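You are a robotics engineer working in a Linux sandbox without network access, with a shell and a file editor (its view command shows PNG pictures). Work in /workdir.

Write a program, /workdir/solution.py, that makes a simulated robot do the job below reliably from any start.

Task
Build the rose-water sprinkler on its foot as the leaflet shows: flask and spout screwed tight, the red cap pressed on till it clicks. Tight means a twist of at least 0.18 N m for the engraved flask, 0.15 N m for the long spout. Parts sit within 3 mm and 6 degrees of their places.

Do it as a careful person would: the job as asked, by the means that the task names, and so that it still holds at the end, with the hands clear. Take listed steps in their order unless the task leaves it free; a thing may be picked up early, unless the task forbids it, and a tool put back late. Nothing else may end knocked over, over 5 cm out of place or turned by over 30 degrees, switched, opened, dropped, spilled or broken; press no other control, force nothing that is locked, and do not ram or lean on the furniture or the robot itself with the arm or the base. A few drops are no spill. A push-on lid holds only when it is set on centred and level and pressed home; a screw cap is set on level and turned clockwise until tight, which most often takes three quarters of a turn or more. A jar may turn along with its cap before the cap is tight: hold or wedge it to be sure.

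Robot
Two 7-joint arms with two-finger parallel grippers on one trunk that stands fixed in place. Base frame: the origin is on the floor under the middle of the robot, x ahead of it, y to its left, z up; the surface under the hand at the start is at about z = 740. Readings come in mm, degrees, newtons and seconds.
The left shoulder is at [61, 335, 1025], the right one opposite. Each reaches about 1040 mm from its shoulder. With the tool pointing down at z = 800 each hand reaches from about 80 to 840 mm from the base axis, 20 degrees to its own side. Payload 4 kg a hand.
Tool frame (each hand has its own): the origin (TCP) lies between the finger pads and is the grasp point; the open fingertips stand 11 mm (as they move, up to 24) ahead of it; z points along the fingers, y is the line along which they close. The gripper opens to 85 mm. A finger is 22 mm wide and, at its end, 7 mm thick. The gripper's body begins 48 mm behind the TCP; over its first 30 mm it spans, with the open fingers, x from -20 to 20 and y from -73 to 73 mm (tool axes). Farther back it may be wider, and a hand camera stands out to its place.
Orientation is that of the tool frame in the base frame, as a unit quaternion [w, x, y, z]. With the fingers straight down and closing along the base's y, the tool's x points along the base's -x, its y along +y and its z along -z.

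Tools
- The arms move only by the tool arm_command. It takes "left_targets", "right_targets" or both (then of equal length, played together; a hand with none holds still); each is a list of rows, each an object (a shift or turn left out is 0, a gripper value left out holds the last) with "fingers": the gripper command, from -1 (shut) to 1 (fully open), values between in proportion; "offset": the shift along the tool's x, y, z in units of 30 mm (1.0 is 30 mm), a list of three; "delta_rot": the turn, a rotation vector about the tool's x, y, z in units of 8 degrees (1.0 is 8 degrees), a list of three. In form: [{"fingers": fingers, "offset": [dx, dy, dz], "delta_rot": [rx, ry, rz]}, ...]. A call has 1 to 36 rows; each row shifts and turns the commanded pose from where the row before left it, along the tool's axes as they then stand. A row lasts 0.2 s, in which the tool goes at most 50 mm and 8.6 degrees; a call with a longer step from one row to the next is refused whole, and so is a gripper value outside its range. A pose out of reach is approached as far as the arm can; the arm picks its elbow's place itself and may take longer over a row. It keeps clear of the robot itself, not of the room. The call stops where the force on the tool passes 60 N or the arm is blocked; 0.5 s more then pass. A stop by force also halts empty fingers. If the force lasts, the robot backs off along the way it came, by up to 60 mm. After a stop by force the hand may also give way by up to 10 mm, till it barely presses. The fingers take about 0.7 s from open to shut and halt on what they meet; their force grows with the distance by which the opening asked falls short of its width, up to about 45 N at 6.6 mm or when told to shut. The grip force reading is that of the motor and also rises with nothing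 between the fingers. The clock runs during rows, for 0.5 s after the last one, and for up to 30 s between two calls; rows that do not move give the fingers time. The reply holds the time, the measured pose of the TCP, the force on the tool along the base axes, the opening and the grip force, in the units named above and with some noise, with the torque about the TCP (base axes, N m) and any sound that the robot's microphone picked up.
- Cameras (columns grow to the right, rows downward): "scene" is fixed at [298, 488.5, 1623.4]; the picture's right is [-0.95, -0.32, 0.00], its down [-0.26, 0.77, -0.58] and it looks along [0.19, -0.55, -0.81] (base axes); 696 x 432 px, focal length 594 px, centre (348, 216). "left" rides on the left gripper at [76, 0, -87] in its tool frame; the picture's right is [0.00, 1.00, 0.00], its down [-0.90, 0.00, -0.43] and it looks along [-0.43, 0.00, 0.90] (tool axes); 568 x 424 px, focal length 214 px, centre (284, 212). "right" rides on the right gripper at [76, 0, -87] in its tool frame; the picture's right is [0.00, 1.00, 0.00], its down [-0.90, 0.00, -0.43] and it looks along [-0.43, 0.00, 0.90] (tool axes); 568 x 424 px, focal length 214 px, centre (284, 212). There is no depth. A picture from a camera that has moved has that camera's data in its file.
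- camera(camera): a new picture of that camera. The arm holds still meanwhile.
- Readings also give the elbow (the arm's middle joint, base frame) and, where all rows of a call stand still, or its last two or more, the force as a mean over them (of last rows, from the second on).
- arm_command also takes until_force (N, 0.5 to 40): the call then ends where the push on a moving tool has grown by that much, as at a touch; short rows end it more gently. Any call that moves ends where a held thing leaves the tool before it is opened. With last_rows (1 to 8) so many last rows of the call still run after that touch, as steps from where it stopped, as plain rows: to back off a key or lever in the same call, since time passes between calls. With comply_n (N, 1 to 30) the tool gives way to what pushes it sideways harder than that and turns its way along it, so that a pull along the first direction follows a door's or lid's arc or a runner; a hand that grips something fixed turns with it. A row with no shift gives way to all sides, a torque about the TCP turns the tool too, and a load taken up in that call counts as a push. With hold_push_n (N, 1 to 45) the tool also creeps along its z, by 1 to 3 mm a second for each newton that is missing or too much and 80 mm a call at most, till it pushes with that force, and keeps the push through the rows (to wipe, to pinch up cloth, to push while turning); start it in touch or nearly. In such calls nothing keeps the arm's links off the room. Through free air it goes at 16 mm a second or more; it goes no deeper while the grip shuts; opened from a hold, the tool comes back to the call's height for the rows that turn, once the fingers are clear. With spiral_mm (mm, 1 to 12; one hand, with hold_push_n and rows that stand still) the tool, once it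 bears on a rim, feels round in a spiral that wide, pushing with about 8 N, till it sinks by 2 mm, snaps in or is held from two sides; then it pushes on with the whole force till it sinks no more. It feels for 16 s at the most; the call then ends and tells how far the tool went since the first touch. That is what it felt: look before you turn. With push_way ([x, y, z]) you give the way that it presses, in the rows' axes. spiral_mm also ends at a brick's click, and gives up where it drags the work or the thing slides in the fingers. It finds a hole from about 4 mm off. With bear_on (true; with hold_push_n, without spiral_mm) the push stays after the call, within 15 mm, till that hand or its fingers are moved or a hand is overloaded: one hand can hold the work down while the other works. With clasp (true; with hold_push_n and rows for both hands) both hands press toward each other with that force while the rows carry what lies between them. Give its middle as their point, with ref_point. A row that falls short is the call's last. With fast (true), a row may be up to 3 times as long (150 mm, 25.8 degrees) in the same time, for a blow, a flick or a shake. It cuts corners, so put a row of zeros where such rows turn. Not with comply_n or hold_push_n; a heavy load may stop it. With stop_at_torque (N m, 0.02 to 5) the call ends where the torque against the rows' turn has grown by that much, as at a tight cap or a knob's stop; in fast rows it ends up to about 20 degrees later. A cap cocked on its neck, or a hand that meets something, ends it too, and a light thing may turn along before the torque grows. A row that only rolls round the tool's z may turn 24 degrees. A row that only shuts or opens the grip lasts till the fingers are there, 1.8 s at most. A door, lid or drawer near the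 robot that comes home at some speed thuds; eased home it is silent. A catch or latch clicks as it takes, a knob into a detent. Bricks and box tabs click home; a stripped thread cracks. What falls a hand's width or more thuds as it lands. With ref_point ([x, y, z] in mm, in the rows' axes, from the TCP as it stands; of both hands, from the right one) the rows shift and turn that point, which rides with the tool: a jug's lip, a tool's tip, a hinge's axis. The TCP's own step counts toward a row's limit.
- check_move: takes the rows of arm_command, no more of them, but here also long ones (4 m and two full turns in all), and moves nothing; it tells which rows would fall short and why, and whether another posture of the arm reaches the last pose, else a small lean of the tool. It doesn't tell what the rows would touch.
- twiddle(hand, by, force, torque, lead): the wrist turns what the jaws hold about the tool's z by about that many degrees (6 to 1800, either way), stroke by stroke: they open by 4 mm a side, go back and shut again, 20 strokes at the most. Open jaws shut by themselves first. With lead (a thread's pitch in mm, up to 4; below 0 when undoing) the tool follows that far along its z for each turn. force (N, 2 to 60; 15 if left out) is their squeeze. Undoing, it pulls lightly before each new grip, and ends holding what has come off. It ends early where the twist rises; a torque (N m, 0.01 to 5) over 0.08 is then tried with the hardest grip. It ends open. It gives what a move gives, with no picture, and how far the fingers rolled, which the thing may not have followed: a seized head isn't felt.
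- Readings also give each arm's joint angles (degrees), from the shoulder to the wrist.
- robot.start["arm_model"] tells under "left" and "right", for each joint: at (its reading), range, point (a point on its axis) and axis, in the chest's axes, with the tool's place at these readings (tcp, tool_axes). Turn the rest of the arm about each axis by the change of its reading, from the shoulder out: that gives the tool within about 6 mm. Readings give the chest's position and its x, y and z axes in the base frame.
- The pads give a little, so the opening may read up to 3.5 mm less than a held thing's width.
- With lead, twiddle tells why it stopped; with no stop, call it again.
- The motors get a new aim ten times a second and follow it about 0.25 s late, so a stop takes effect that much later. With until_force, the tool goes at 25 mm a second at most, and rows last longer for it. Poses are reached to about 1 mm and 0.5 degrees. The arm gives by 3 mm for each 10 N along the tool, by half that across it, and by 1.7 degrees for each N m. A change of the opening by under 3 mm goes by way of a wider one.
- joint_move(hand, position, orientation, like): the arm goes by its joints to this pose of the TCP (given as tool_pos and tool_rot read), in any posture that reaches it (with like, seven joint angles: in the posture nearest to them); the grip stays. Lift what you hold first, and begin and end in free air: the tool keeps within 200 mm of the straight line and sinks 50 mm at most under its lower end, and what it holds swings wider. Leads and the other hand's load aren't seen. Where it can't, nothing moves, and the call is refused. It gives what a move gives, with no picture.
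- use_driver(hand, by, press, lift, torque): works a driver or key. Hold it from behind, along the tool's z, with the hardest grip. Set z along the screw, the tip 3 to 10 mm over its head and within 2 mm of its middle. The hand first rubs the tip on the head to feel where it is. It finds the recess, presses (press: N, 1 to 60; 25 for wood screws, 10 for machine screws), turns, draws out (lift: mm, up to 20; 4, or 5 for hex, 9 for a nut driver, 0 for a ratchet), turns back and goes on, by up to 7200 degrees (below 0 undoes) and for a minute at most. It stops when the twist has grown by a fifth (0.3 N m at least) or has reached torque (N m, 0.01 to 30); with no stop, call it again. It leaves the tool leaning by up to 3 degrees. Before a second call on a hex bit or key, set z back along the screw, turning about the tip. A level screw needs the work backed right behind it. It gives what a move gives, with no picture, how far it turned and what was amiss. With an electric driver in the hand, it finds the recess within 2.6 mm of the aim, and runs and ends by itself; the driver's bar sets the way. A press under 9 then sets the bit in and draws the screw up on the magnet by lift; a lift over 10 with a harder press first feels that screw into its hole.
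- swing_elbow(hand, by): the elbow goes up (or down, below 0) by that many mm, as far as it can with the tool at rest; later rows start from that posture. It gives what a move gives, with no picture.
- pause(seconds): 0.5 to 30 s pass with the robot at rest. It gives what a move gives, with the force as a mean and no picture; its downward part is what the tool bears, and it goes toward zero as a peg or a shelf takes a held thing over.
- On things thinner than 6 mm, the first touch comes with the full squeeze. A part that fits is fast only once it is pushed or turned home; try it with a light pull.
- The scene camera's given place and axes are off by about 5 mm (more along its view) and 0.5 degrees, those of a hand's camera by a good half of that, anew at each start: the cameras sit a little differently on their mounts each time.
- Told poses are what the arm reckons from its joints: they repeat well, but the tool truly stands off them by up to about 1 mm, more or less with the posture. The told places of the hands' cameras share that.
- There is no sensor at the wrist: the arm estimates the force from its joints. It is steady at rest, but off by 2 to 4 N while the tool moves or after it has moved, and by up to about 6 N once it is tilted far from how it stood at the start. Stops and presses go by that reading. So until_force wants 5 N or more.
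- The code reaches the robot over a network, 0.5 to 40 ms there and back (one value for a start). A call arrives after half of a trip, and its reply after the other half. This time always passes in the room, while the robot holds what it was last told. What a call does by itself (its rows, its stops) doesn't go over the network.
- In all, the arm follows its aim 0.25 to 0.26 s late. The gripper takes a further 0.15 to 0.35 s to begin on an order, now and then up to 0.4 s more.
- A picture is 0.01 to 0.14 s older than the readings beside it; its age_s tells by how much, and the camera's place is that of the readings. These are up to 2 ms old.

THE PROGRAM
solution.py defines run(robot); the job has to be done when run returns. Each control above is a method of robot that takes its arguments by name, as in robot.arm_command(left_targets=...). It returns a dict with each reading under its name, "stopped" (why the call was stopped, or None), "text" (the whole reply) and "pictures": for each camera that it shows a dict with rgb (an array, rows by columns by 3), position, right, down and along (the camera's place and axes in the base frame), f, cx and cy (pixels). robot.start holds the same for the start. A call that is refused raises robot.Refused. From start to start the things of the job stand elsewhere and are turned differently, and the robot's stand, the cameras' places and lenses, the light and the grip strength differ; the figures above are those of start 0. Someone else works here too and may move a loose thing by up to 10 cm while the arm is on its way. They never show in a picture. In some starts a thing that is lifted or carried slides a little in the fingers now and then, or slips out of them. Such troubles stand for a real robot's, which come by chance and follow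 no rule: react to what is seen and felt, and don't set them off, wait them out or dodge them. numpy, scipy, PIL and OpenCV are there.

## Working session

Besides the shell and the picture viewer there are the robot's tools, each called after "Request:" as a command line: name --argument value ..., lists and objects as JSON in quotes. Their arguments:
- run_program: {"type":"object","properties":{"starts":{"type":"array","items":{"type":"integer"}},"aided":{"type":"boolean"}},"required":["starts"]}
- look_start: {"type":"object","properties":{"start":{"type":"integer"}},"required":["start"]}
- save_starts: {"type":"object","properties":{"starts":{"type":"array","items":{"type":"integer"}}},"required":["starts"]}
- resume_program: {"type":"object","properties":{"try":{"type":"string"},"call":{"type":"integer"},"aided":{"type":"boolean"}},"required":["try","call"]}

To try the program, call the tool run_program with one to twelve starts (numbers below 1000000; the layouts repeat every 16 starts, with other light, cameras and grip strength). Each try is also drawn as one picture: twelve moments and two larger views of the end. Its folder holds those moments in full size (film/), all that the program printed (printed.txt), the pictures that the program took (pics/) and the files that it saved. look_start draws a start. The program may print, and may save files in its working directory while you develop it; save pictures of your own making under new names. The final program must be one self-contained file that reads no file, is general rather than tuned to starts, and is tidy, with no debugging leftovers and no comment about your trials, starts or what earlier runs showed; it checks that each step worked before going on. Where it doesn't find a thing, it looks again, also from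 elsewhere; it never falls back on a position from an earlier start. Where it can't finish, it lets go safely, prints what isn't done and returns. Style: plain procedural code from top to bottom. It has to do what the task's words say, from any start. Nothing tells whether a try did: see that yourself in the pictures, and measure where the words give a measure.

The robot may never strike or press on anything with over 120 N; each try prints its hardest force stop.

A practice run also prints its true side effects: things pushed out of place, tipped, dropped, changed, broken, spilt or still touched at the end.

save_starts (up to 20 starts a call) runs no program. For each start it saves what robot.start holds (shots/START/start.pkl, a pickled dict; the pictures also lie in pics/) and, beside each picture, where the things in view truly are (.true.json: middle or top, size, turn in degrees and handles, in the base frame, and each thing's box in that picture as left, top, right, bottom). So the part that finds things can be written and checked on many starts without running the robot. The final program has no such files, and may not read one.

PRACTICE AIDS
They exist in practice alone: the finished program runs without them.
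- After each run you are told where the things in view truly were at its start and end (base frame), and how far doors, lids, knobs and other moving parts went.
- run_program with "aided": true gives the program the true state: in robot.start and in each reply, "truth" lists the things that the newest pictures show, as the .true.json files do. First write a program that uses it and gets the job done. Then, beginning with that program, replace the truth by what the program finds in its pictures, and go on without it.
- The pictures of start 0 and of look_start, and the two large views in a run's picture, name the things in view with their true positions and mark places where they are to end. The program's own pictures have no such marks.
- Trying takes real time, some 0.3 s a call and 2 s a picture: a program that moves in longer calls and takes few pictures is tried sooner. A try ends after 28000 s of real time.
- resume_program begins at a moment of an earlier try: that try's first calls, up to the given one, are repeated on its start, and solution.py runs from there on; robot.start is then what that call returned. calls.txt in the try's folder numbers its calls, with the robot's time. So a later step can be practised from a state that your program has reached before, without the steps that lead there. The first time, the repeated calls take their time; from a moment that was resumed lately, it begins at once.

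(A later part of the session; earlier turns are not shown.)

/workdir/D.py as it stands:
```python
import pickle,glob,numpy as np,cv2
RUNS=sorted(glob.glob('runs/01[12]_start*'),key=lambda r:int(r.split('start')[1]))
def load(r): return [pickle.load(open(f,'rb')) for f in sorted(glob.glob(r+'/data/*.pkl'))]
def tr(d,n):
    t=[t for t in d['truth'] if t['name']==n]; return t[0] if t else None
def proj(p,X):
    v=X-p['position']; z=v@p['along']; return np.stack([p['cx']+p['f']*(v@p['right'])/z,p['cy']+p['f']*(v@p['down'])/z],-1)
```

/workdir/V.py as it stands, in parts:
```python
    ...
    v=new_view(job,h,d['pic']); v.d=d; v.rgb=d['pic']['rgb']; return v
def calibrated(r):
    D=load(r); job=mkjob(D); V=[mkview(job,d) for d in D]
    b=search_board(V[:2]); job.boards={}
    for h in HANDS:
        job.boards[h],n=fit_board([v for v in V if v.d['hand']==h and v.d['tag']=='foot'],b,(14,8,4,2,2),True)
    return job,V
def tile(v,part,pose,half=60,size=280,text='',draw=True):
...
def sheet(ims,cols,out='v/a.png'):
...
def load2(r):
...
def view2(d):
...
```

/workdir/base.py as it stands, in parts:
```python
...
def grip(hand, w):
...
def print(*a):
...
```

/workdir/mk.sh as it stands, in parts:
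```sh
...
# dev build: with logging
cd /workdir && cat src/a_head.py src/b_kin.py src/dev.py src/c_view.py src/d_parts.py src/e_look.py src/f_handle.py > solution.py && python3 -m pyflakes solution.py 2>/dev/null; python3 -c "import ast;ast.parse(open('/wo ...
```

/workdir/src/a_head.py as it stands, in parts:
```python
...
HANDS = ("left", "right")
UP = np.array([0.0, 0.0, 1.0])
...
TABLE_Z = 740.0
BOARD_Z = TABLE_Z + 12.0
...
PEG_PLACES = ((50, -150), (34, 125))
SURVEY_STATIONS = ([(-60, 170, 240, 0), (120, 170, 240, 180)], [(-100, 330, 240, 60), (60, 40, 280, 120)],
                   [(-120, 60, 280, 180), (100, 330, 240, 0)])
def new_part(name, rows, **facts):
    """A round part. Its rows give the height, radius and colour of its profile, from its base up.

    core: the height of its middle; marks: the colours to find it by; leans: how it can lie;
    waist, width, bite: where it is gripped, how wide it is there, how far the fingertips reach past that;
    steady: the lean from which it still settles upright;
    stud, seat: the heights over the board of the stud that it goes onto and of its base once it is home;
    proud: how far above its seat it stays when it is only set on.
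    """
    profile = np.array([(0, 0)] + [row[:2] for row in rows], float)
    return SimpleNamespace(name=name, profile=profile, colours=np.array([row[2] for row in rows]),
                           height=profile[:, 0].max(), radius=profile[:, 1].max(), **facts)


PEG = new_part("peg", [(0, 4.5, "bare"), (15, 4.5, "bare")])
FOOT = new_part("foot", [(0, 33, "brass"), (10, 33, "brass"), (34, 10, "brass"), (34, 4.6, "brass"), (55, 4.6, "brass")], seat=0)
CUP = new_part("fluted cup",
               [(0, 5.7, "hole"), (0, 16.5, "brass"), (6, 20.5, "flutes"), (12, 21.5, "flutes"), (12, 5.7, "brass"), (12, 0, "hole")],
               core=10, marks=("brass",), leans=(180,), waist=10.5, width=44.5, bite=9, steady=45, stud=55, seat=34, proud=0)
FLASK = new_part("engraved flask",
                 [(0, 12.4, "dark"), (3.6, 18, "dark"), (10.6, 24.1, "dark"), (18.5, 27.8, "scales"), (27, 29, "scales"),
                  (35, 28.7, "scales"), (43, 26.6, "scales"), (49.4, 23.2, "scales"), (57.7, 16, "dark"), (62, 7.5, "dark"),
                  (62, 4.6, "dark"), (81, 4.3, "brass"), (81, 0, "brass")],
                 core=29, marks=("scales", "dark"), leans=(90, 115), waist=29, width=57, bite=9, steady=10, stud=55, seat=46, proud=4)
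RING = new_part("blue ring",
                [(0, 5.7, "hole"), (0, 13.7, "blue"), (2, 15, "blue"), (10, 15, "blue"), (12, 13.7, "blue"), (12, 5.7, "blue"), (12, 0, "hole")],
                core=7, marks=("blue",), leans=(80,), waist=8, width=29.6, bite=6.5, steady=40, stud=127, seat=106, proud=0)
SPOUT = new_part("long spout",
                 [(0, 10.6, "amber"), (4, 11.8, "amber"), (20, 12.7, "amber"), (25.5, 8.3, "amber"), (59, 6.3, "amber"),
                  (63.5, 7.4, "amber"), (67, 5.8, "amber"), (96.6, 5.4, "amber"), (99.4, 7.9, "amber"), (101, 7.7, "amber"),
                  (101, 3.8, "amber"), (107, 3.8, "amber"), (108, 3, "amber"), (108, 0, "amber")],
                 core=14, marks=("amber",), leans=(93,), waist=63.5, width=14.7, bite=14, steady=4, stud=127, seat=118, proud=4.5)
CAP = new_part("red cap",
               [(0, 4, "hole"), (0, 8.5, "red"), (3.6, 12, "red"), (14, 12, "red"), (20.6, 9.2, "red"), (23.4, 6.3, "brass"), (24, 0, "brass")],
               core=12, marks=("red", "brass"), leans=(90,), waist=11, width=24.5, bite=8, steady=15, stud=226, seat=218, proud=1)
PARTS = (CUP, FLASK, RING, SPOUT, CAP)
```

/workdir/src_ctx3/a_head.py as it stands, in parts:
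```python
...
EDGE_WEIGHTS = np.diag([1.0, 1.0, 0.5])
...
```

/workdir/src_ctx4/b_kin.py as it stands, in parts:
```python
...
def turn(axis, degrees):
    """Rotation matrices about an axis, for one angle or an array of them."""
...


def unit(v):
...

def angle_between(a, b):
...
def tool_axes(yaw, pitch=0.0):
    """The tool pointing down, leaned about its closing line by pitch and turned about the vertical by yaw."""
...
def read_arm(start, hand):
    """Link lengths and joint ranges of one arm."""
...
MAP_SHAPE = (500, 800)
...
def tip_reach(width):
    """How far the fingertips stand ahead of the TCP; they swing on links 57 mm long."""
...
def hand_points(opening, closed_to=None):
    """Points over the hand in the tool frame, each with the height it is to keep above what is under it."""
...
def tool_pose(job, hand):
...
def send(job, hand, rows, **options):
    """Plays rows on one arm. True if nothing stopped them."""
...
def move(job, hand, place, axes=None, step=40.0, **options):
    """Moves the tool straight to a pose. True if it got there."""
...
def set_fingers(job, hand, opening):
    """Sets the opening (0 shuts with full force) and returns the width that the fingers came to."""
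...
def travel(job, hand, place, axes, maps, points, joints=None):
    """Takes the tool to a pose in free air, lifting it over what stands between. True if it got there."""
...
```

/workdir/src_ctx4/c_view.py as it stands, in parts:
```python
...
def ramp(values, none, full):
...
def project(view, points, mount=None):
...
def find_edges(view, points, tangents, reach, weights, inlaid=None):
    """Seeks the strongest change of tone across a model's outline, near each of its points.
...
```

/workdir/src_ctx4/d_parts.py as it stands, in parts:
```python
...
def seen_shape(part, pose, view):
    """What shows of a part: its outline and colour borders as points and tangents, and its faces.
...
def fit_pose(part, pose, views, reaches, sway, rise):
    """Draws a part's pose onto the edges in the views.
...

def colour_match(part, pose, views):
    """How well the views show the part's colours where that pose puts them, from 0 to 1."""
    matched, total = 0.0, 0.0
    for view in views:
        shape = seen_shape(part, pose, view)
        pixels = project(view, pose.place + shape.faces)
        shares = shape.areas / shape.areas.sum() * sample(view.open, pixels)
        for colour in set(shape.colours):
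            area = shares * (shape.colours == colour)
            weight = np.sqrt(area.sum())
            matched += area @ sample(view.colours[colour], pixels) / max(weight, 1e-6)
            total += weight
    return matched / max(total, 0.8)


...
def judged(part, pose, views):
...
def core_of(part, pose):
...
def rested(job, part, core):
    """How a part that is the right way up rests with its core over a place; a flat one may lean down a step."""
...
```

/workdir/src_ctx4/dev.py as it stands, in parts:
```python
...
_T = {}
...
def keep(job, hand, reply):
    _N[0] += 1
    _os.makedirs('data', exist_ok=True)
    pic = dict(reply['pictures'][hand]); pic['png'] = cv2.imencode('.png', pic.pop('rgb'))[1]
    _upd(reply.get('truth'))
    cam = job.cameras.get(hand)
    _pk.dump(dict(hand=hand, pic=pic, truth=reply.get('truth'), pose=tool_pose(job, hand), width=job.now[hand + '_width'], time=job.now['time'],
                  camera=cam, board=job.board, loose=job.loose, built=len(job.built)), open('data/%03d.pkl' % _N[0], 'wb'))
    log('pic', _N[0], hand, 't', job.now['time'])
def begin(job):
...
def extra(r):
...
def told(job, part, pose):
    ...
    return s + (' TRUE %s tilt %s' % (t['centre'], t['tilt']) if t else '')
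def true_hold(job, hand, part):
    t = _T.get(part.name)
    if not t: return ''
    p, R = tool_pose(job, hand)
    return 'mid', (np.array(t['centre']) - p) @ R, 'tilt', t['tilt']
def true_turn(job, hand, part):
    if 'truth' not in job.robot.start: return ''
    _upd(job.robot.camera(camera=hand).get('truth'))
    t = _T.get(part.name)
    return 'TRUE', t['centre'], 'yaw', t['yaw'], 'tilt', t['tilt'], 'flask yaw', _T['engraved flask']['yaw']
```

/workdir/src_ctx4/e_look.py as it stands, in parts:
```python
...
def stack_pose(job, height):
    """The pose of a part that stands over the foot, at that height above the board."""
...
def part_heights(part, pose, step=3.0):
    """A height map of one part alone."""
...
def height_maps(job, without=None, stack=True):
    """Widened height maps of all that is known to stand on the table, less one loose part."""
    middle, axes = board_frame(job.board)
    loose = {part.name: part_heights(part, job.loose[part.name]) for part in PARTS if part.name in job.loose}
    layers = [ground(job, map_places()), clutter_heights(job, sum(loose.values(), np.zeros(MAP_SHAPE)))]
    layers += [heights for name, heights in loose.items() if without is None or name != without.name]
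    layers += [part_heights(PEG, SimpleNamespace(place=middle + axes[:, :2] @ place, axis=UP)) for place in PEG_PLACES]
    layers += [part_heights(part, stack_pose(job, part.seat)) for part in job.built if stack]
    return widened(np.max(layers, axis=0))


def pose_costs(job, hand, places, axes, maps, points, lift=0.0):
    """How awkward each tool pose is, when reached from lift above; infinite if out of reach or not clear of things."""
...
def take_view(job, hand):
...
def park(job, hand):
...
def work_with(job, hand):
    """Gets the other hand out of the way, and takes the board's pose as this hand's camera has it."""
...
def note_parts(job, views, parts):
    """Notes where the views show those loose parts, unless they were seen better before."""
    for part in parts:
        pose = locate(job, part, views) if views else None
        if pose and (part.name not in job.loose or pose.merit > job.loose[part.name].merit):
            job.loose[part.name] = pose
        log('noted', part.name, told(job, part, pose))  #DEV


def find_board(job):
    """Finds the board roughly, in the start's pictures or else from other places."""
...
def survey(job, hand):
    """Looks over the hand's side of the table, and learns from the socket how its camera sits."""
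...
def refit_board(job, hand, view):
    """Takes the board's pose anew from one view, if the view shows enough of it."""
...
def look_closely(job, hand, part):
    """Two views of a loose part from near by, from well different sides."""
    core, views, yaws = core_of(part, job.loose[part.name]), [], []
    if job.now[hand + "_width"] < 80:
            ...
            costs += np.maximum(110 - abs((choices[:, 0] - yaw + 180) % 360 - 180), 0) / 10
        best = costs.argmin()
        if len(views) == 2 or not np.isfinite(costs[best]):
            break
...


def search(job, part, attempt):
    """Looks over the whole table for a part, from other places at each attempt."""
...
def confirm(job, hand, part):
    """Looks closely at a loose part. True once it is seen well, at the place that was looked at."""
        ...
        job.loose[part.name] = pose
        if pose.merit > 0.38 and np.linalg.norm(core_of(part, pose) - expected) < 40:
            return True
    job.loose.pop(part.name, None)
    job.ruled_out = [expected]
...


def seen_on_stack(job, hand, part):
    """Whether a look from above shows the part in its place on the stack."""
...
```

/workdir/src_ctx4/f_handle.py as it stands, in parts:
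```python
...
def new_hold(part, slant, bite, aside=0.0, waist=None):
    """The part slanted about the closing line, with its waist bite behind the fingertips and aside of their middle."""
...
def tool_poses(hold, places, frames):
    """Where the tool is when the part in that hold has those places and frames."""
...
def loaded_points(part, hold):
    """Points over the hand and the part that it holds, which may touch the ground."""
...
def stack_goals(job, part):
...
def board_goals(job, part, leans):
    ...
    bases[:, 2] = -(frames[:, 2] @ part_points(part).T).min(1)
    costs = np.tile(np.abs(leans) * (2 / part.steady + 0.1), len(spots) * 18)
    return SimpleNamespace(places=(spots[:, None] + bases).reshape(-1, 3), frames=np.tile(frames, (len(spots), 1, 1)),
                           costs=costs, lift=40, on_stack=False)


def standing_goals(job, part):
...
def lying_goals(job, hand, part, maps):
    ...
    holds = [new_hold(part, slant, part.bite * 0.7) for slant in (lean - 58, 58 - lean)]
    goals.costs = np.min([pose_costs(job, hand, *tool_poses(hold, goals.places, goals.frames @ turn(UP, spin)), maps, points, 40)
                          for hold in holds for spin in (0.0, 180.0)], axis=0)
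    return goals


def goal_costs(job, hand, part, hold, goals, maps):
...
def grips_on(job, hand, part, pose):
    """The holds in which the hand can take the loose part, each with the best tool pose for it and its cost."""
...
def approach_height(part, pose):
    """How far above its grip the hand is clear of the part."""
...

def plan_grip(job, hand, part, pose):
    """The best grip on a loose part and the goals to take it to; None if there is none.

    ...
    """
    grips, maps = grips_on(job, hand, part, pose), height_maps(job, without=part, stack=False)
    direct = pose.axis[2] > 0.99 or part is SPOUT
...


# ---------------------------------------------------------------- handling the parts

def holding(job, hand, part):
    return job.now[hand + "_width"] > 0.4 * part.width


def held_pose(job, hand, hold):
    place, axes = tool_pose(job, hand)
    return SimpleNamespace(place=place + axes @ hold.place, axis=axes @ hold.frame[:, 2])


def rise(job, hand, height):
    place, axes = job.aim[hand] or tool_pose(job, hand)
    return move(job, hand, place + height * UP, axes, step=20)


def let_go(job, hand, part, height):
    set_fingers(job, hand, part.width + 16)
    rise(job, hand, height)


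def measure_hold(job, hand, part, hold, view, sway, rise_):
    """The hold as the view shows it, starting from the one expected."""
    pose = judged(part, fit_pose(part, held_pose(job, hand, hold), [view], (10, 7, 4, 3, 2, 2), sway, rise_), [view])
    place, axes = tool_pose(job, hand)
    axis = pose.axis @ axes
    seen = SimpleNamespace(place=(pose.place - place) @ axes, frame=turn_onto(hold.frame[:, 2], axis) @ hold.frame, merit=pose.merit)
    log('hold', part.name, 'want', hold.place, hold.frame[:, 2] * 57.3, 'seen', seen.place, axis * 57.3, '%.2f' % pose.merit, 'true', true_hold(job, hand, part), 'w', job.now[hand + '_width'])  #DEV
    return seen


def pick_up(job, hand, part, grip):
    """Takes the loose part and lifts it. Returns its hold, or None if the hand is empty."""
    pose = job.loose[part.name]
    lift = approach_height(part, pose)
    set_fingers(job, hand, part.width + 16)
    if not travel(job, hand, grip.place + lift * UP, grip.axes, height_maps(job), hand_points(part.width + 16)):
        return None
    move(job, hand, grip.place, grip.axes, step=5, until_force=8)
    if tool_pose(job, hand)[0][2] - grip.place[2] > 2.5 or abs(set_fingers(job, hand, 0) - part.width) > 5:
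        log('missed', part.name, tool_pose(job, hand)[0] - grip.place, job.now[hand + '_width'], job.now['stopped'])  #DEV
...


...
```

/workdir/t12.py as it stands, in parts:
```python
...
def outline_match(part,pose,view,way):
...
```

View /workdir/v/a.png

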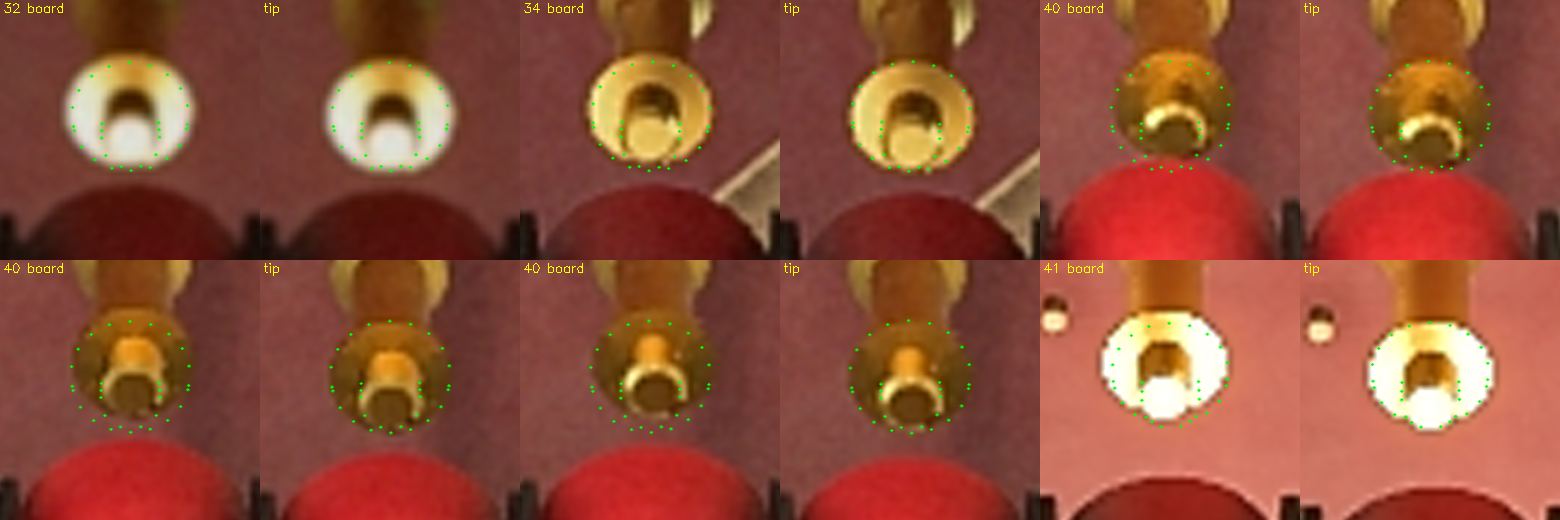

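```bash
cd /workdir && cat > t13.py <<'EOF'
exec(open('V.py').read())
log=lambda *a:None
ims=[]
for r in sorted(glob.glob(sys.argv[1])):
    D={d['n']:d for d in load2(r)}; n=None; first=True
    for l in open(r+'/log.txt'):
        if l.startswith('pic'): n=int(l.split()[1])
        if l.startswith('gripped'): first=True
        if l.startswith(('lowered blue','lowered long')) : print('   ',l[:40])
        if l.startswith(('hold blue','hold long')):
            if first: first=False; continue
            d=D[n]; job,v=view2(d); p,R=d['pose']
            if np.linalg.norm(p[:2]-job.board[:2])>20: continue
            job.cameras[d['hand']].board=job.board; refit_board(job,d['hand'],v)
            b=stack_pose(job,127).place
            g=fit_pose(FLASK,stack_pose(job,FLASK.seat),[v],(6,4,3,2,2),0.3,0.2)
            f=fit_pose(RING,stack_pose(job,RING.seat),[v],(6,4,3,2,2),0.3,0.2)
            print(r[-2:],n,'flask-board',(g.place+81*g.axis-b)@R,'%.2f'%g.support,'ring-board',(f.place+21*f.axis-b)@R,'%.2f'%f.support)
            ims+=[tile(v,FLASK,stack_pose(job,FLASK.seat),45,260,r[-2:]+' board'),tile(v,FLASK,g,45,260,'fit')]
sheet(ims,6)
EOF
OMP_NUM_THREADS=1 python3 t13.py 'runs/013_*'
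```

```text
32 28 flask-board [0.25 0.11 0.  ] 0.47 ring-board [-4.7  -0.19 -0.03] 0.27
    lowered blue ring above rest -0.4 [0.2, 
32 33 flask-board [ 0.6  -0.47  0.  ] 0.54 ring-board [-0.41  0.04 -0.  ] 0.63
    lowered long spout above rest -0.2 [0.0,
34 40 flask-board [0.25 0.7  0.  ] 0.47 ring-board [-1.01  0.86  0.  ] 0.15
    lowered blue ring above rest -0.1 [-0.4,
34 45 flask-board [0.86 1.23 0.01] 0.47 ring-board [-0.19  1.08 -0.  ] 0.55
    lowered long spout above rest 0.0 [-0.4,
40 40 flask-board [0.37 0.53 0.  ] 0.39 ring-board [-2.04  1.25 -0.  ] 0.28
    lowered blue ring above rest 23.5 [0.8, 
40 41 flask-board [ 0.18  0.33 -0.  ] 0.49 ring-board [ 2.11 -0.09 -0.03] 0.18
    lowered blue ring above rest 2.8 [-0.6, 
40 42 flask-board [ 0.69  0.14 -0.01] 0.48 ring-board [-1.29  0.28  0.02] 0.25
    lowered blue ring above rest 2.2 [-0.8, 
40 47 flask-board [ 0.23 -0.01  0.  ] 0.49 ring-board [-0.73  0.3   0.  ] 0.58
    lowered long spout above rest -0.0 [1.1,
41 28 flask-board [0.75 0.14 0.  ] 0.58 ring-board [ 0.08  0.06 -0.  ] 0.19
    lowered blue ring above rest -0.7 [-1.1,
41 33 flask-board [-0.05  0.48  0.  ] 0.45 ring-board [-0.27  0.45  0.  ] 0.70
    lowered long spout above rest 0.8 [-1.0,
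```

View /workdir/v/a.png

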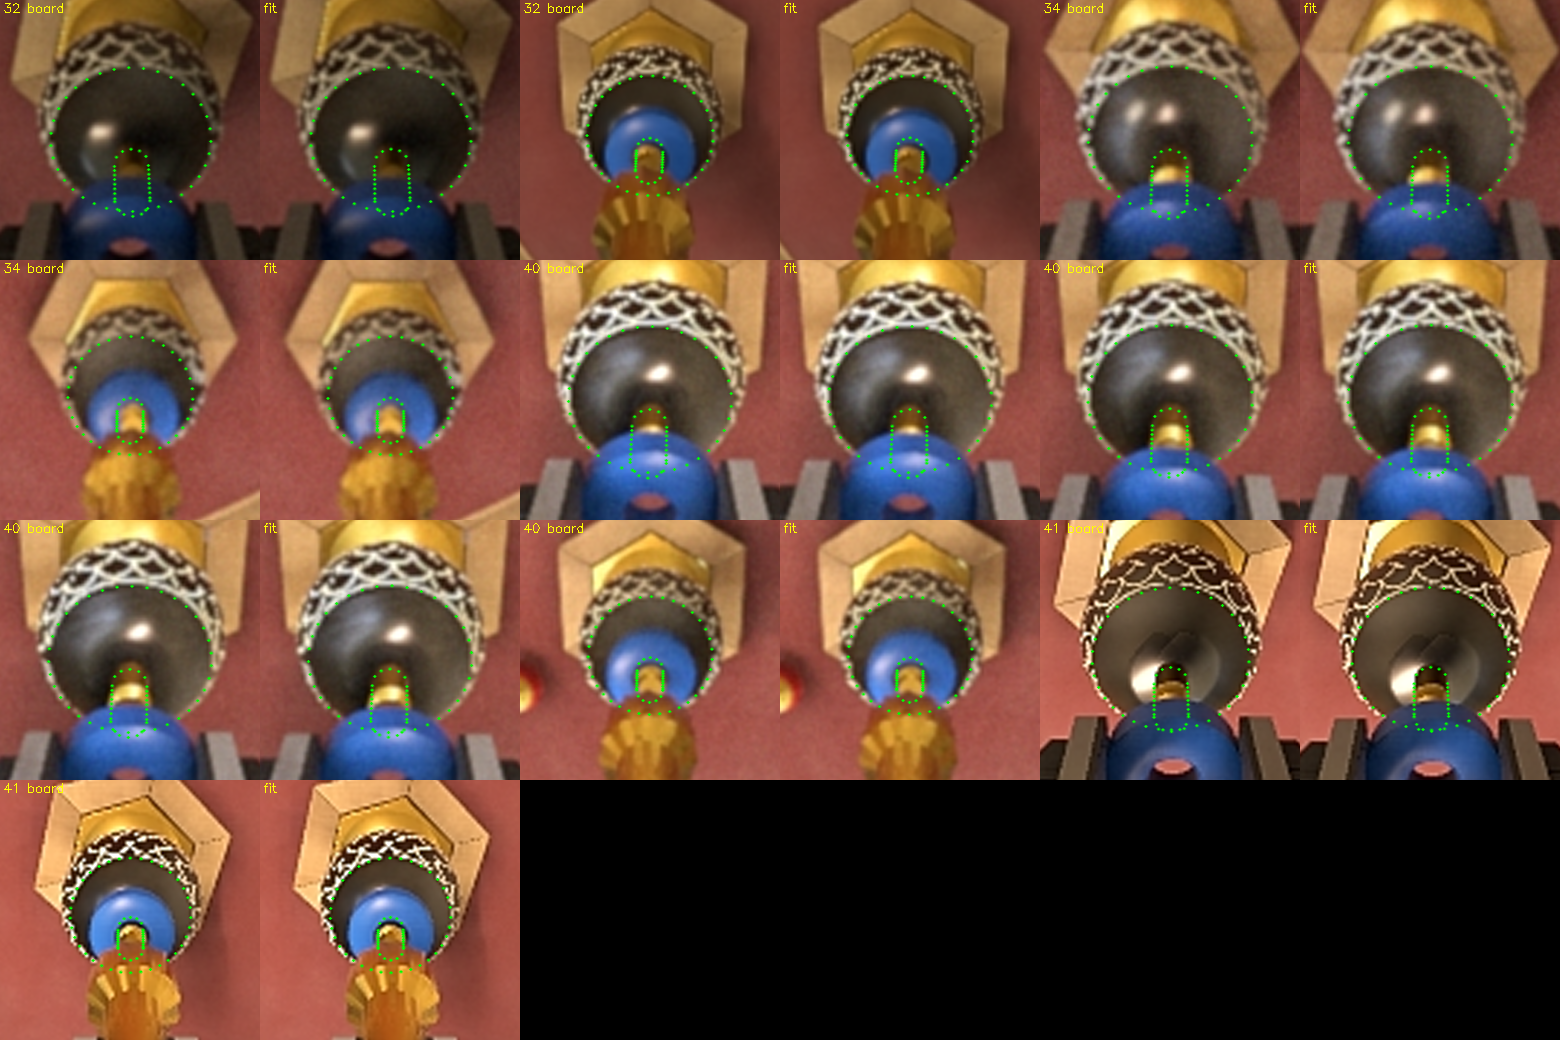

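```bash
cd /workdir && python3 - <<'EOF'
s=open('src/f_handle.py').read()
head=s[:s.index('# ---------------------------------------------------------------- handling the parts')]
head=head.replace('''    costs = np.tile(np.abs(leans) * (2 / part.steady + 0.1), len(spots) * 18)
''','''    ways = np.linalg.norm(spots - job.loose[part.name].place, axis=1)
    costs = (ways[:, None] / 150 + np.tile(np.abs(leans) * (2 / part.steady + 0.1), 18)).ravel()
''')
head=head.replace('''    goals.costs = np.min([pose_costs(job, hand, *tool_poses(hold, goals.places, goals.frames @ turn(UP, spin)), maps, points, 40)
                          for hold in holds for spin in (0.0, 180.0)], axis=0)''','''    goals.costs += np.min([pose_costs(job, hand, *tool_poses(hold, goals.places, goals.frames @ turn(UP, spin)), maps, points, 40)
                           for hold in holds for spin in (0.0, 180.0)], axis=0) - goals.costs.min()''')
head=head.replace('''                best = costs.argmin()
                grips.append''','''                costs += sum(3 * (axes[..., 1] @ line) ** 2 for line in job.missed_lines)
                best = costs.argmin()
                grips.append''')
head=head.replace('''def plan_grip(job, hand, part, pose):''','''def plan_grip(job, hand, part):''').replace('''    grips, maps = grips_on(job, hand, part, pose), height''','''    pose = job.loose[part.name]
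    grips, maps = grips_on(job, hand, part, pose), height''')
tail='''# ---------------------------------------------------------------- handling the parts

def holding(job, hand, part):
    return job.now[hand + "_width"] > 0.4 * part.width


def held_pose(job, hand, hold):
    place, axes = tool_pose(job, hand)
    return SimpleNamespace(place=place + axes @ hold.place, axis=axes @ hold.frame[:, 2])


def rise(job, hand, height):
    place, axes = job.aim[hand] or tool_pose(job, hand)
    return move(job, hand, place + height * UP, axes, step=20)


def let_go(job, hand, part, pose):
    """Opens the fingers and lifts them clear of the part in that pose."""
    set_fingers(job, hand, part.width + 16)
    rise(job, hand, approach_height(part, pose))


def correct_hold(job, hand, part, hold, view, way, shifts):
    """Shifts the hold along a way in the base frame to where the view shows the part's outline best."""
    pose, unmasked = held_pose(job, hand, hold), SimpleNamespace(**{**vars(view), "open": np.ones_like(view.open)})
    matches = [outline_match(part, SimpleNamespace(place=pose.place + shift * way, axis=pose.axis), unmasked, way) for shift in shifts]
    shift = shifts[np.argmax(matches / (1 + (shifts / 14) ** 2))]
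    hold.place = hold.place + shift * way @ tool_pose(job, hand)[1]
    log('hold', part.name, 'shift %.1f match %.2f' % (shift, max(matches)), 'now', hold.place, hold.frame[:, 2] * 57.3, 'true', true_hold(job, hand, part, hold), 'w', job.now[hand + '_width'])  #DEV


def pick_up(job, hand, part, grip):
    """Grips the loose part and lifts it. True if the fingers shut on it."""
    pose = job.loose[part.name]
    set_fingers(job, hand, part.width + 16)
    over = grip.place + approach_height(part, pose) * UP
    if travel(job, hand, over, grip.axes, height_maps(job), hand_points(part.width + 16)):
        move(job, hand, grip.place, grip.axes, step=5, until_force=8)
        if tool_pose(job, hand)[0][2] < grip.place[2] + 2.5 and abs(set_fingers(job, hand, 0) - part.width) < 5:
            log('gripped', part.name, job.now[hand + '_width'], job.now[hand + '_finger_force'], 'pitch %.0f' % angle_between(grip.axes[:, 2], -UP), job.now['time'])  #DEV
            correct_hold(job, hand, part, grip.hold, take_view(job, hand), unit(np.cross(UP, grip.axes[:, 1])), np.arange(-8, 8, 0.4))
            rise(job, hand, 30)
            return True
        log('missed', part.name, tool_pose(job, hand)[0] - grip.place, job.now[hand + '_width'], job.now['stopped'])  #DEV
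        let_go(job, hand, part, pose)
    job.missed_lines.append(grip.axes[:, 1])
    return False


def carry(job, hand, part, hold, goals):
    """Carries the held part to just over the best of the goals. True if it is still held there."""
    if not holding(job, hand, part):
        return False
    costs = goal_costs(job, hand, part, hold, goals, height_maps(job, without=part, stack=not goals.on_stack))
    best = costs.argmin()
    place, axes = tool_poses(hold, goals.places[best] + goals.lift * UP, goals.frames[best])
    return (np.isfinite(costs[best]) and travel(job, hand, place, axes, height_maps(job, without=part), loaded_points(part, hold))
            and holding(job, hand, part))


def put_down(job, hand, part, hold, goals):
    """Sets the held part down on the board at one of the goals, or else right where it is, and notes where to look for it."""
    carry(job, hand, part, hold, goals)
    if holding(job, hand, part):
        place, axes = tool_pose(job, hand)
        move(job, hand, place + (TABLE_Z - core_of(part, held_pose(job, hand, hold))[2]) * UP, axes, step=2.5, until_force=6)
    pose = held_pose(job, hand, hold)
    log('put down' if holding(job, hand, part) else 'LOST', part.name, pose, job.now['stopped'], extra(job.now))  #DEV
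    job.loose[part.name] = pose if holding(job, hand, part) else rested(job, part, core_of(part, pose))
    job.loose[part.name].merit = 0
    if np.linalg.norm(core_of(part, pose)[:2] - job.board[:2]) < 40:
        del job.loose[part.name]
    let_go(job, hand, part, pose)


def find_stud(job, hand, part, view):
    """Where the view shows the top of the stud that a part goes onto."""
    refit_board(job, hand, view)
    bearer = {RING.name: FLASK, SPOUT.name: FLASK, CAP.name: SPOUT}.get(part.name)
    stud = stack_pose(job, part.stud).place
    if bearer is None:
        return stud
    pose = fit_pose(bearer, stack_pose(job, bearer.seat), [view], (6, 4, 3, 2, 2), 0.5, 0.2)
    seen = pose.place + bearer.height * pose.axis
    log('   stud', (seen - stud) @ tool_pose(job, hand)[1], '%.2f' % pose.support)  #DEV
    return seen if pose.support > 0.3 and np.linalg.norm(seen - stud) < 5 else stud


def set_on(job, hand, part, hold):
    """Lowers the held part onto its stud and keeps hold of it; where it meets the rim, it tries a little aside. True if it went on."""
    if not carry(job, hand, part, hold, stack_goals(job, part)):
        return False
    hover, axes = job.aim[hand]
    across = np.array([unit(np.cross(UP, axes[:, 1])), axes[:, 1]])
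    depth = part.stud - part.seat - part.proud
    for aside in TRIES_ASIDE:
        view = take_view(job, hand)
        correct_hold(job, hand, part, hold, view, -UP, np.arange(-6, 14, 0.4))
        touch = find_stud(job, hand, part, view) + aside @ across - axes @ hold.place
        move(job, hand, touch + 4 * UP, axes, step=10)
        move(job, hand, touch - (depth + 5) * UP, axes, step=2.5, until_force=6)
        log('lowered', part.name, aside, 'above rest %.1f' % (tool_pose(job, hand)[0][2] - touch[2] + depth), job.now[hand + '_force'], job.clicked, job.now['stopped'] is not None)  #DEV
        if holding(job, hand, part) and tool_pose(job, hand)[0][2] < touch[2] - max(depth / 2, depth - 5):
            return True
        if not move(job, hand, hover, axes, step=10) or not holding(job, hand, part):
            break
    return False


def press(job, hand, force):
    send(job, hand, [{}] * 5, hold_push_n=force, push_way=(-UP @ tool_pose(job, hand)[1]).tolist())
    log('press', force, tool_pose(job, hand)[0], job.now[hand + '_force'], extra(job.now))  #DEV


def deliver(job, hand, part, hold, goals):
    """Takes the held part to the goals and lets go. What does not go onto its stud is stood on the board."""
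    job.clicked = False
    if goals.on_stack and set_on(job, hand, part, hold):
        if part is CAP and not job.clicked:
            press(job, hand, 13)
        del job.loose[part.name]
        let_go(job, hand, part, stack_pose(job, part.seat))
    else:
        put_down(job, hand, part, hold, standing_goals(job, part) if goals.on_stack else goals)


# ---------------------------------------------------------------- fastening the parts

def reach_on_stack(job, hand, part, hold, opening, spin=0):
    """Brings the hand with that opening to a hold on a part of the stack, so that it can turn by spin from there."""
    goals, points, maps = stack_goals(job, part), hand_points(opening), height_maps(job, stack=False)
    places, axes = tool_poses(hold, goals.places, goals.frames)
    lift = max(BOARD_Z + part.seat + part.height + 50 - places[0, 2], 20)
    costs = pose_costs(job, hand, places, axes, maps, points, lift)
    costs += pose_costs(job, hand, *tool_poses(hold, goals.places, turn(UP, spin) @ goals.frames), maps, points)
    best = costs.argmin()
    set_fingers(job, hand, opening)
    if not np.isfinite(costs[best]) or not travel(job, hand, places[best] + lift * UP, axes[best], height_maps(job), points):
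        return False
    move(job, hand, places[best], axes[best], step=5, until_force=8)
    if tool_pose(job, hand)[0][2] < places[best, 2] + 2.5:
        return True
    rise(job, hand, lift)
    return False


def twiddle(job, hand, way, torque):
    """Turns what is between the jaws, clockwise or back, till something stops it. Returns how far, and what stopped it."""
    turned, job.aim[hand] = 0, None
    for _ in range(3):
        try:
            job.now = job.robot.twiddle(hand=hand, by=way * 1500, force=20, torque=torque, lead=way * THREAD_PITCH)
        except job.robot.Refused:
            break
        turned += abs(job.now["fingers rolled"])
        log('twiddle', tool_pose(job, hand)[0], job.now[hand + '_width'], extra(job.now))  #DEV
        if job.now["stopped"]:
            return turned, job.now["stopped"]
    return turned, ""


def screw_down(job, hand, part):
    """Screws the part that was set on down to its seat. True if it ran the length of its thread and came tight.

    Otherwise it is undone and set on anew.
    """
    hold = new_hold(part, 0, part.bite)
    if not reach_on_stack(job, hand, part, new_hold(part, 0, part.bite, waist=part.waist + part.proud), part.width + 16):
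        return False
    turned, stop = twiddle(job, hand, 1, part.torque)
    log('   turned', part.name, turned, true_turn(job, hand, part))  #DEV
    tight = "twist" in stop and turned > 0.75 * THREAD_TURN
    if not tight and "come off" in twiddle(job, hand, -1, 0.6)[1]:
        job.loose[part.name] = held_pose(job, hand, hold)
        set_fingers(job, hand, 0)
        rise(job, hand, 30)
        deliver(job, hand, part, hold, stack_goals(job, part))
    else:
        let_go(job, hand, part, stack_pose(job, part.seat))
    return tight


def tighten_spout(job, hand):
    """Gives the spout its last turn by its wide base, as the fingers slip on its thin stem. True if they had it by the base."""
    if not reach_on_stack(job, hand, SPOUT, new_hold(SPOUT, 40, 7, waist=17), 45, -40):
        return False
    gripped = abs(set_fingers(job, hand, 0) - 2 * SPOUT.radius) < 3
    log('bulb', job.now[hand + '_width'], job.now[hand + '_finger_force'])  #DEV
    if gripped:
        rows = [{"delta_rot": list(-UP @ tool_pose(job, hand)[1] / 2)}] * 10
        turned = send(job, hand, rows, ref_point=[0, 0, tip_reach(SPOUT.width) - 7], stop_at_torque=0.6) or "torque" in job.now["stopped"]
        log('   stroke', job.now[hand + '_moment'], job.now[hand + '_force'], extra(job.now))  #DEV
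    set_fingers(job, hand, 45)
    log('   turned', true_turn(job, hand, SPOUT))  #DEV
    rise(job, hand, SPOUT.height + 15)
    return gripped and turned


def press_cap(job, hand):
    """Presses on the cap with the shut fingertips. True if it clicked."""
    if reach_on_stack(job, hand, CAP, new_hold(CAP, 0, -3, waist=CAP.height + CAP.proud), 0):
        press(job, hand, 22)
        rise(job, hand, 40)
    return job.clicked


def fit_part(job, part):
    """Finds a loose part, takes it to the stack and fastens it there. True once it is fast and seen in its place."""
    hand, swap, fast, job.missed_lines = HANDS[0], False, part in (CUP, RING), []
    for attempt in range(20):
        if part.name in job.loose:
            hand = HANDS[int(job.loose[part.name].place[1] < 0) ^ swap]
            if not work_with(job, hand) or not confirm(job, hand, part):
                continue
            plan = plan_grip(job, hand, part)
            swap = plan is None and not swap
            if plan and pick_up(job, hand, part, plan[0]):
                deliver(job, hand, part, plan[0].hold, plan[1])
                fast = part in (CUP, RING) or part is CAP and job.clicked
        elif not work_with(job, hand) or not seen_on_stack(job, hand, part, part.seat + (0 if fast else part.proud)):
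            search(job, part, attempt)
        elif fast:
            return True
        elif part is CAP:
            fast = press_cap(job, hand)
        else:
            fast = screw_down(job, hand, part) and (part is FLASK or tighten_spout(job, hand))
    return False


def run(robot):
    job = SimpleNamespace(robot=robot, now=robot.start, aim=dict.fromkeys(HANDS), cameras={}, board=None,
                          arms={hand: read_arm(robot.start, hand) for hand in HANDS}, bare=np.zeros(MAP_SHAPE, np.float32),
                          loose={}, ruled_out=[], missed_lines=[], stack=[FOOT], clicked=False)
    missing = list(PARTS)
    begin(job)  #DEV
    if find_board(job):
        if all(survey(job, hand) for hand in HANDS):
            for part in PARTS:
                log('=====', part.name, job.now['time'])  #DEV
                job.stack.append(part)
                if not fit_part(job, part):
                    break
                missing.remove(part)
        for hand in HANDS:
            park(job, hand)
    print("Not fitted: " + ", ".join(part.name for part in missing) if missing else "The sprinkler is built.")
'''
open('src/f_handle.py','w').write(head+tail)

s=open('src/a_head.py').read()
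s=s.replace('"brass")], seat=0)','"brass")],\n                seat=0, proud=0)')
s=s.replace('seat=46, proud=4)','seat=46,\n                 proud=4, torque=0.3)').replace('seat=118, proud=4.5)','seat=118,\n                 proud=4.5, torque=0.12)')
s=s.replace('''    proud: how far above its seat it stays when it is only set on.''','''    proud: how far above its seat it stays when it is only set on; torque: the twist up to which it is twiddled.''')
s=s.replace('SURVEY_STATIONS =','''THREAD_PITCH = 1.5
THREAD_TURN = 1080
TRIES_ASIDE = np.array([(0, 0), (1.6, 0), (-1.6, 0), (0, 1.6), (0, -1.6), (0, 0),
                        (2.2, 2.2), (-2.2, -2.2), (2.2, -2.2), (-2.2, 2.2), (3.4, 0), (-3.4, 0)])
SURVEY_STATIONS =''')
open('src/a_head.py','w').write(s)

s=open('src/d_parts.py').read()
s=s.replace('''def colour_match(part, pose, views):''','''def outline_match(part, pose, view, way):
    """How well a part's outline lies on edges in the view, counting most what a shift along the way would move."""
    shape = seen_shape(part, pose, view)
    points = pose.place + shape.points
    edges, normals, strength = find_edges(view, points, shape.tangents, 2, EDGE_WEIGHTS, shape.inlaid)
    pixels = project(view, points)
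    weights = abs(np.sum((project(view, points + way) - pixels) * normals, 1)) + 1e-6
    return np.average(ramp(strength, 0.04, 0.25) * np.exp(-np.sum((edges - pixels) ** 2, 1) / 1.5), weights=weights)


def colour_match(part, pose, views):''')
open('src/d_parts.py','w').write(s)

s=open('src/e_look.py').read()
s=s.replace('''    layers += [part_heights(part, stack_pose(job, part.seat)) for part in job.built if stack]''',
'''    layers += [part_heights(part, stack_pose(job, part.seat + part.proud)) for part in job.stack if stack and part.name not in loose]''')
s=s.replace('''    """Widened height maps of all that is known to stand on the table, less one loose part."""''','''    """Widened height maps of all that stands on the table, less one loose part. A part that is not loose may be on the stack."""''')
s=s.replace('''    """Notes where the views show those loose parts, unless they were seen better before."""''','''    """Notes where the views show those loose parts; a faint sight does not replace a better one."""''')
s=s.replace("pose.merit > job.loose[part.name].merit):","pose.merit > min(job.loose[part.name].merit, 0.45)):")
s=s.replace('''        if pose.merit > 0.38 and np.linalg.norm(core_of(part, pose) - expected) < 40:
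            return True''','''        if pose.merit > 0.38 and np.linalg.norm(core_of(part, pose) - expected) < 40:
            note_parts(job, views, PARTS[len(job.stack) - 1:])
            return True''')
old=s[s.index('def seen_on_stack'):]
new='''def seen_on_stack(job, hand, part, height):
    """Whether a look from above shows the part upright on the stack, at that height over the board."""
    axes = np.array([tool_axes(yaw) for yaw in range(0, 360, 15)])
    places = stack_pose(job, height + part.height + 45).place - 20 * axes[..., 0]
    if job.now[hand + "_width"] < 60:
        set_fingers(job, hand, 85)
    maps = height_maps(job)
    for _ in range(2):
        costs = pose_costs(job, hand, places, axes, maps, hand_points(85))
        best = costs.argmin()
        if np.isfinite(costs[best]) and travel(job, hand, places[best], axes[best], maps, hand_points(85)):
            view = take_view(job, hand)
            refit_board(job, hand, view)
            wanted = stack_pose(job, height)
            pose = judged(part, fit_pose(part, wanted, [view], (6, 4, 2, 2), 2, 1), [view])
            miss = np.linalg.norm(core_of(part, pose) - core_of(part, wanted))
            log('on stack', part.name, 'miss %.1f' % miss, told(job, part, pose))  #DEV
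            if pose.merit > 0.3 and miss < 4:
                return True
        apart = angle_between(axes[..., 0], axes[best, :, 0]) > 80
        places, axes = places[apart], axes[apart]
    return False
'''
s=s.replace(old,new)
open('src/e_look.py','w').write(s)

s=open('src/dev.py').read()
s=s.replace("built=len(job.built)","built=len(job.stack)")
old=s[s.index('def true_hold'):s.index('def true_turn')]
s=s.replace(old,'''def true_hold(job, hand, part, hold):
    t = _T.get(part.name)
    if not t: return ''
    p, R = tool_pose(job, hand)
    return 'err %s tilt %s' % ((np.array(t['centre']) - p) @ R - hold.place - hold.frame[:, 2] * part.height / 2, t['tilt'])
''')
open('src/dev.py','w').write(s)
EOF
./mk.sh; grep -n "refused\|no way" runs/013_*/log.txt | head
```

```text
1337 solution.py
```

```bash
cd /workdir && cat > t14.py <<'EOF'
exec(open('V.py').read())
log=lambda *a:None
for r in sorted(glob.glob(sys.argv[1])):
    D={d['n']:d for d in load2(r)}; n=None; cal=[]
    for l in open(r+'/log.txt'):
        if l.startswith('pic'): n=int(l.split()[1])
        tests=[]
        if l.startswith('calibrated'): tests=[(n-k,CUP) for k in range(2)]
        if l.startswith('on stack'):
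            i=[p.name in l for p in PARTS].index(True)
            if i<4: tests=[(n,PARTS[i+1])]
        for k,part in tests:
            d=D[k]; job,v=view2(d)
            if l.startswith('calib'): 
                v.camera=job.cameras[d['hand']]=[e for e in D.values() if e['hand']==d['hand']][-1]['camera']
            refit_board(job,d['hand'],v)
            w=stack_pose(job,part.seat)
            p=judged(part,fit_pose(part,w,[v],(6,4,2,2),2,1),[v])
            print(r[-2:],part.name.split()[1],'%.2f'%p.merit,'miss %.1f'%np.linalg.norm(core_of(part,p)-core_of(part,w)),end=' | ')
    print()
EOF
OMP_NUM_THREADS=1 python3 t14.py 'runs/013_*'
```

```text
32 cup 0.20 miss 3.5 | 32 cup 0.09 miss 4.6 | 32 cup 0.09 miss 3.1 | 32 cup 0.14 miss 2.5 | 32 flask 0.00 miss 0.3 | 32 ring 0.04 miss 0.8 | 32 spout 0.00 miss 0.9 | 32 cap 0.03 miss 3.7 | 
34 cup 0.15 miss 3.1 | 34 cup 0.10 miss 5.0 | 34 cup 0.06 miss 4.9 | 34 cup 0.12 miss 3.0 | 34 flask 0.00 miss 0.0 | 34 ring 0.00 miss 0.8 | 34 spout 0.01 miss 7.9 | 34 cap 0.02 miss 3.5 | 
40 cup 0.19 miss 3.9 | 40 cup 0.12 miss 4.1 | 40 cup 0.08 miss 4.5 | 40 cup 0.13 miss 3.1 | 40 flask 0.00 miss 1.5 | 40 ring 0.02 miss 0.7 | 40 spout 0.01 miss 1.4 | 40 cap 0.01 miss 3.3 | 
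41 cup 0.17 miss 2.1 | 41 cup 0.09 miss 3.2 | 41 cup 0.07 miss 5.1 | 41 cup 0.18 miss 3.3 | 41 flask 0.00 miss 5.8 | 41 ring 0.05 miss 1.3 | 41 spout 0.00 miss 1.8 | 41 cap 0.01 miss 3.4 | 
```

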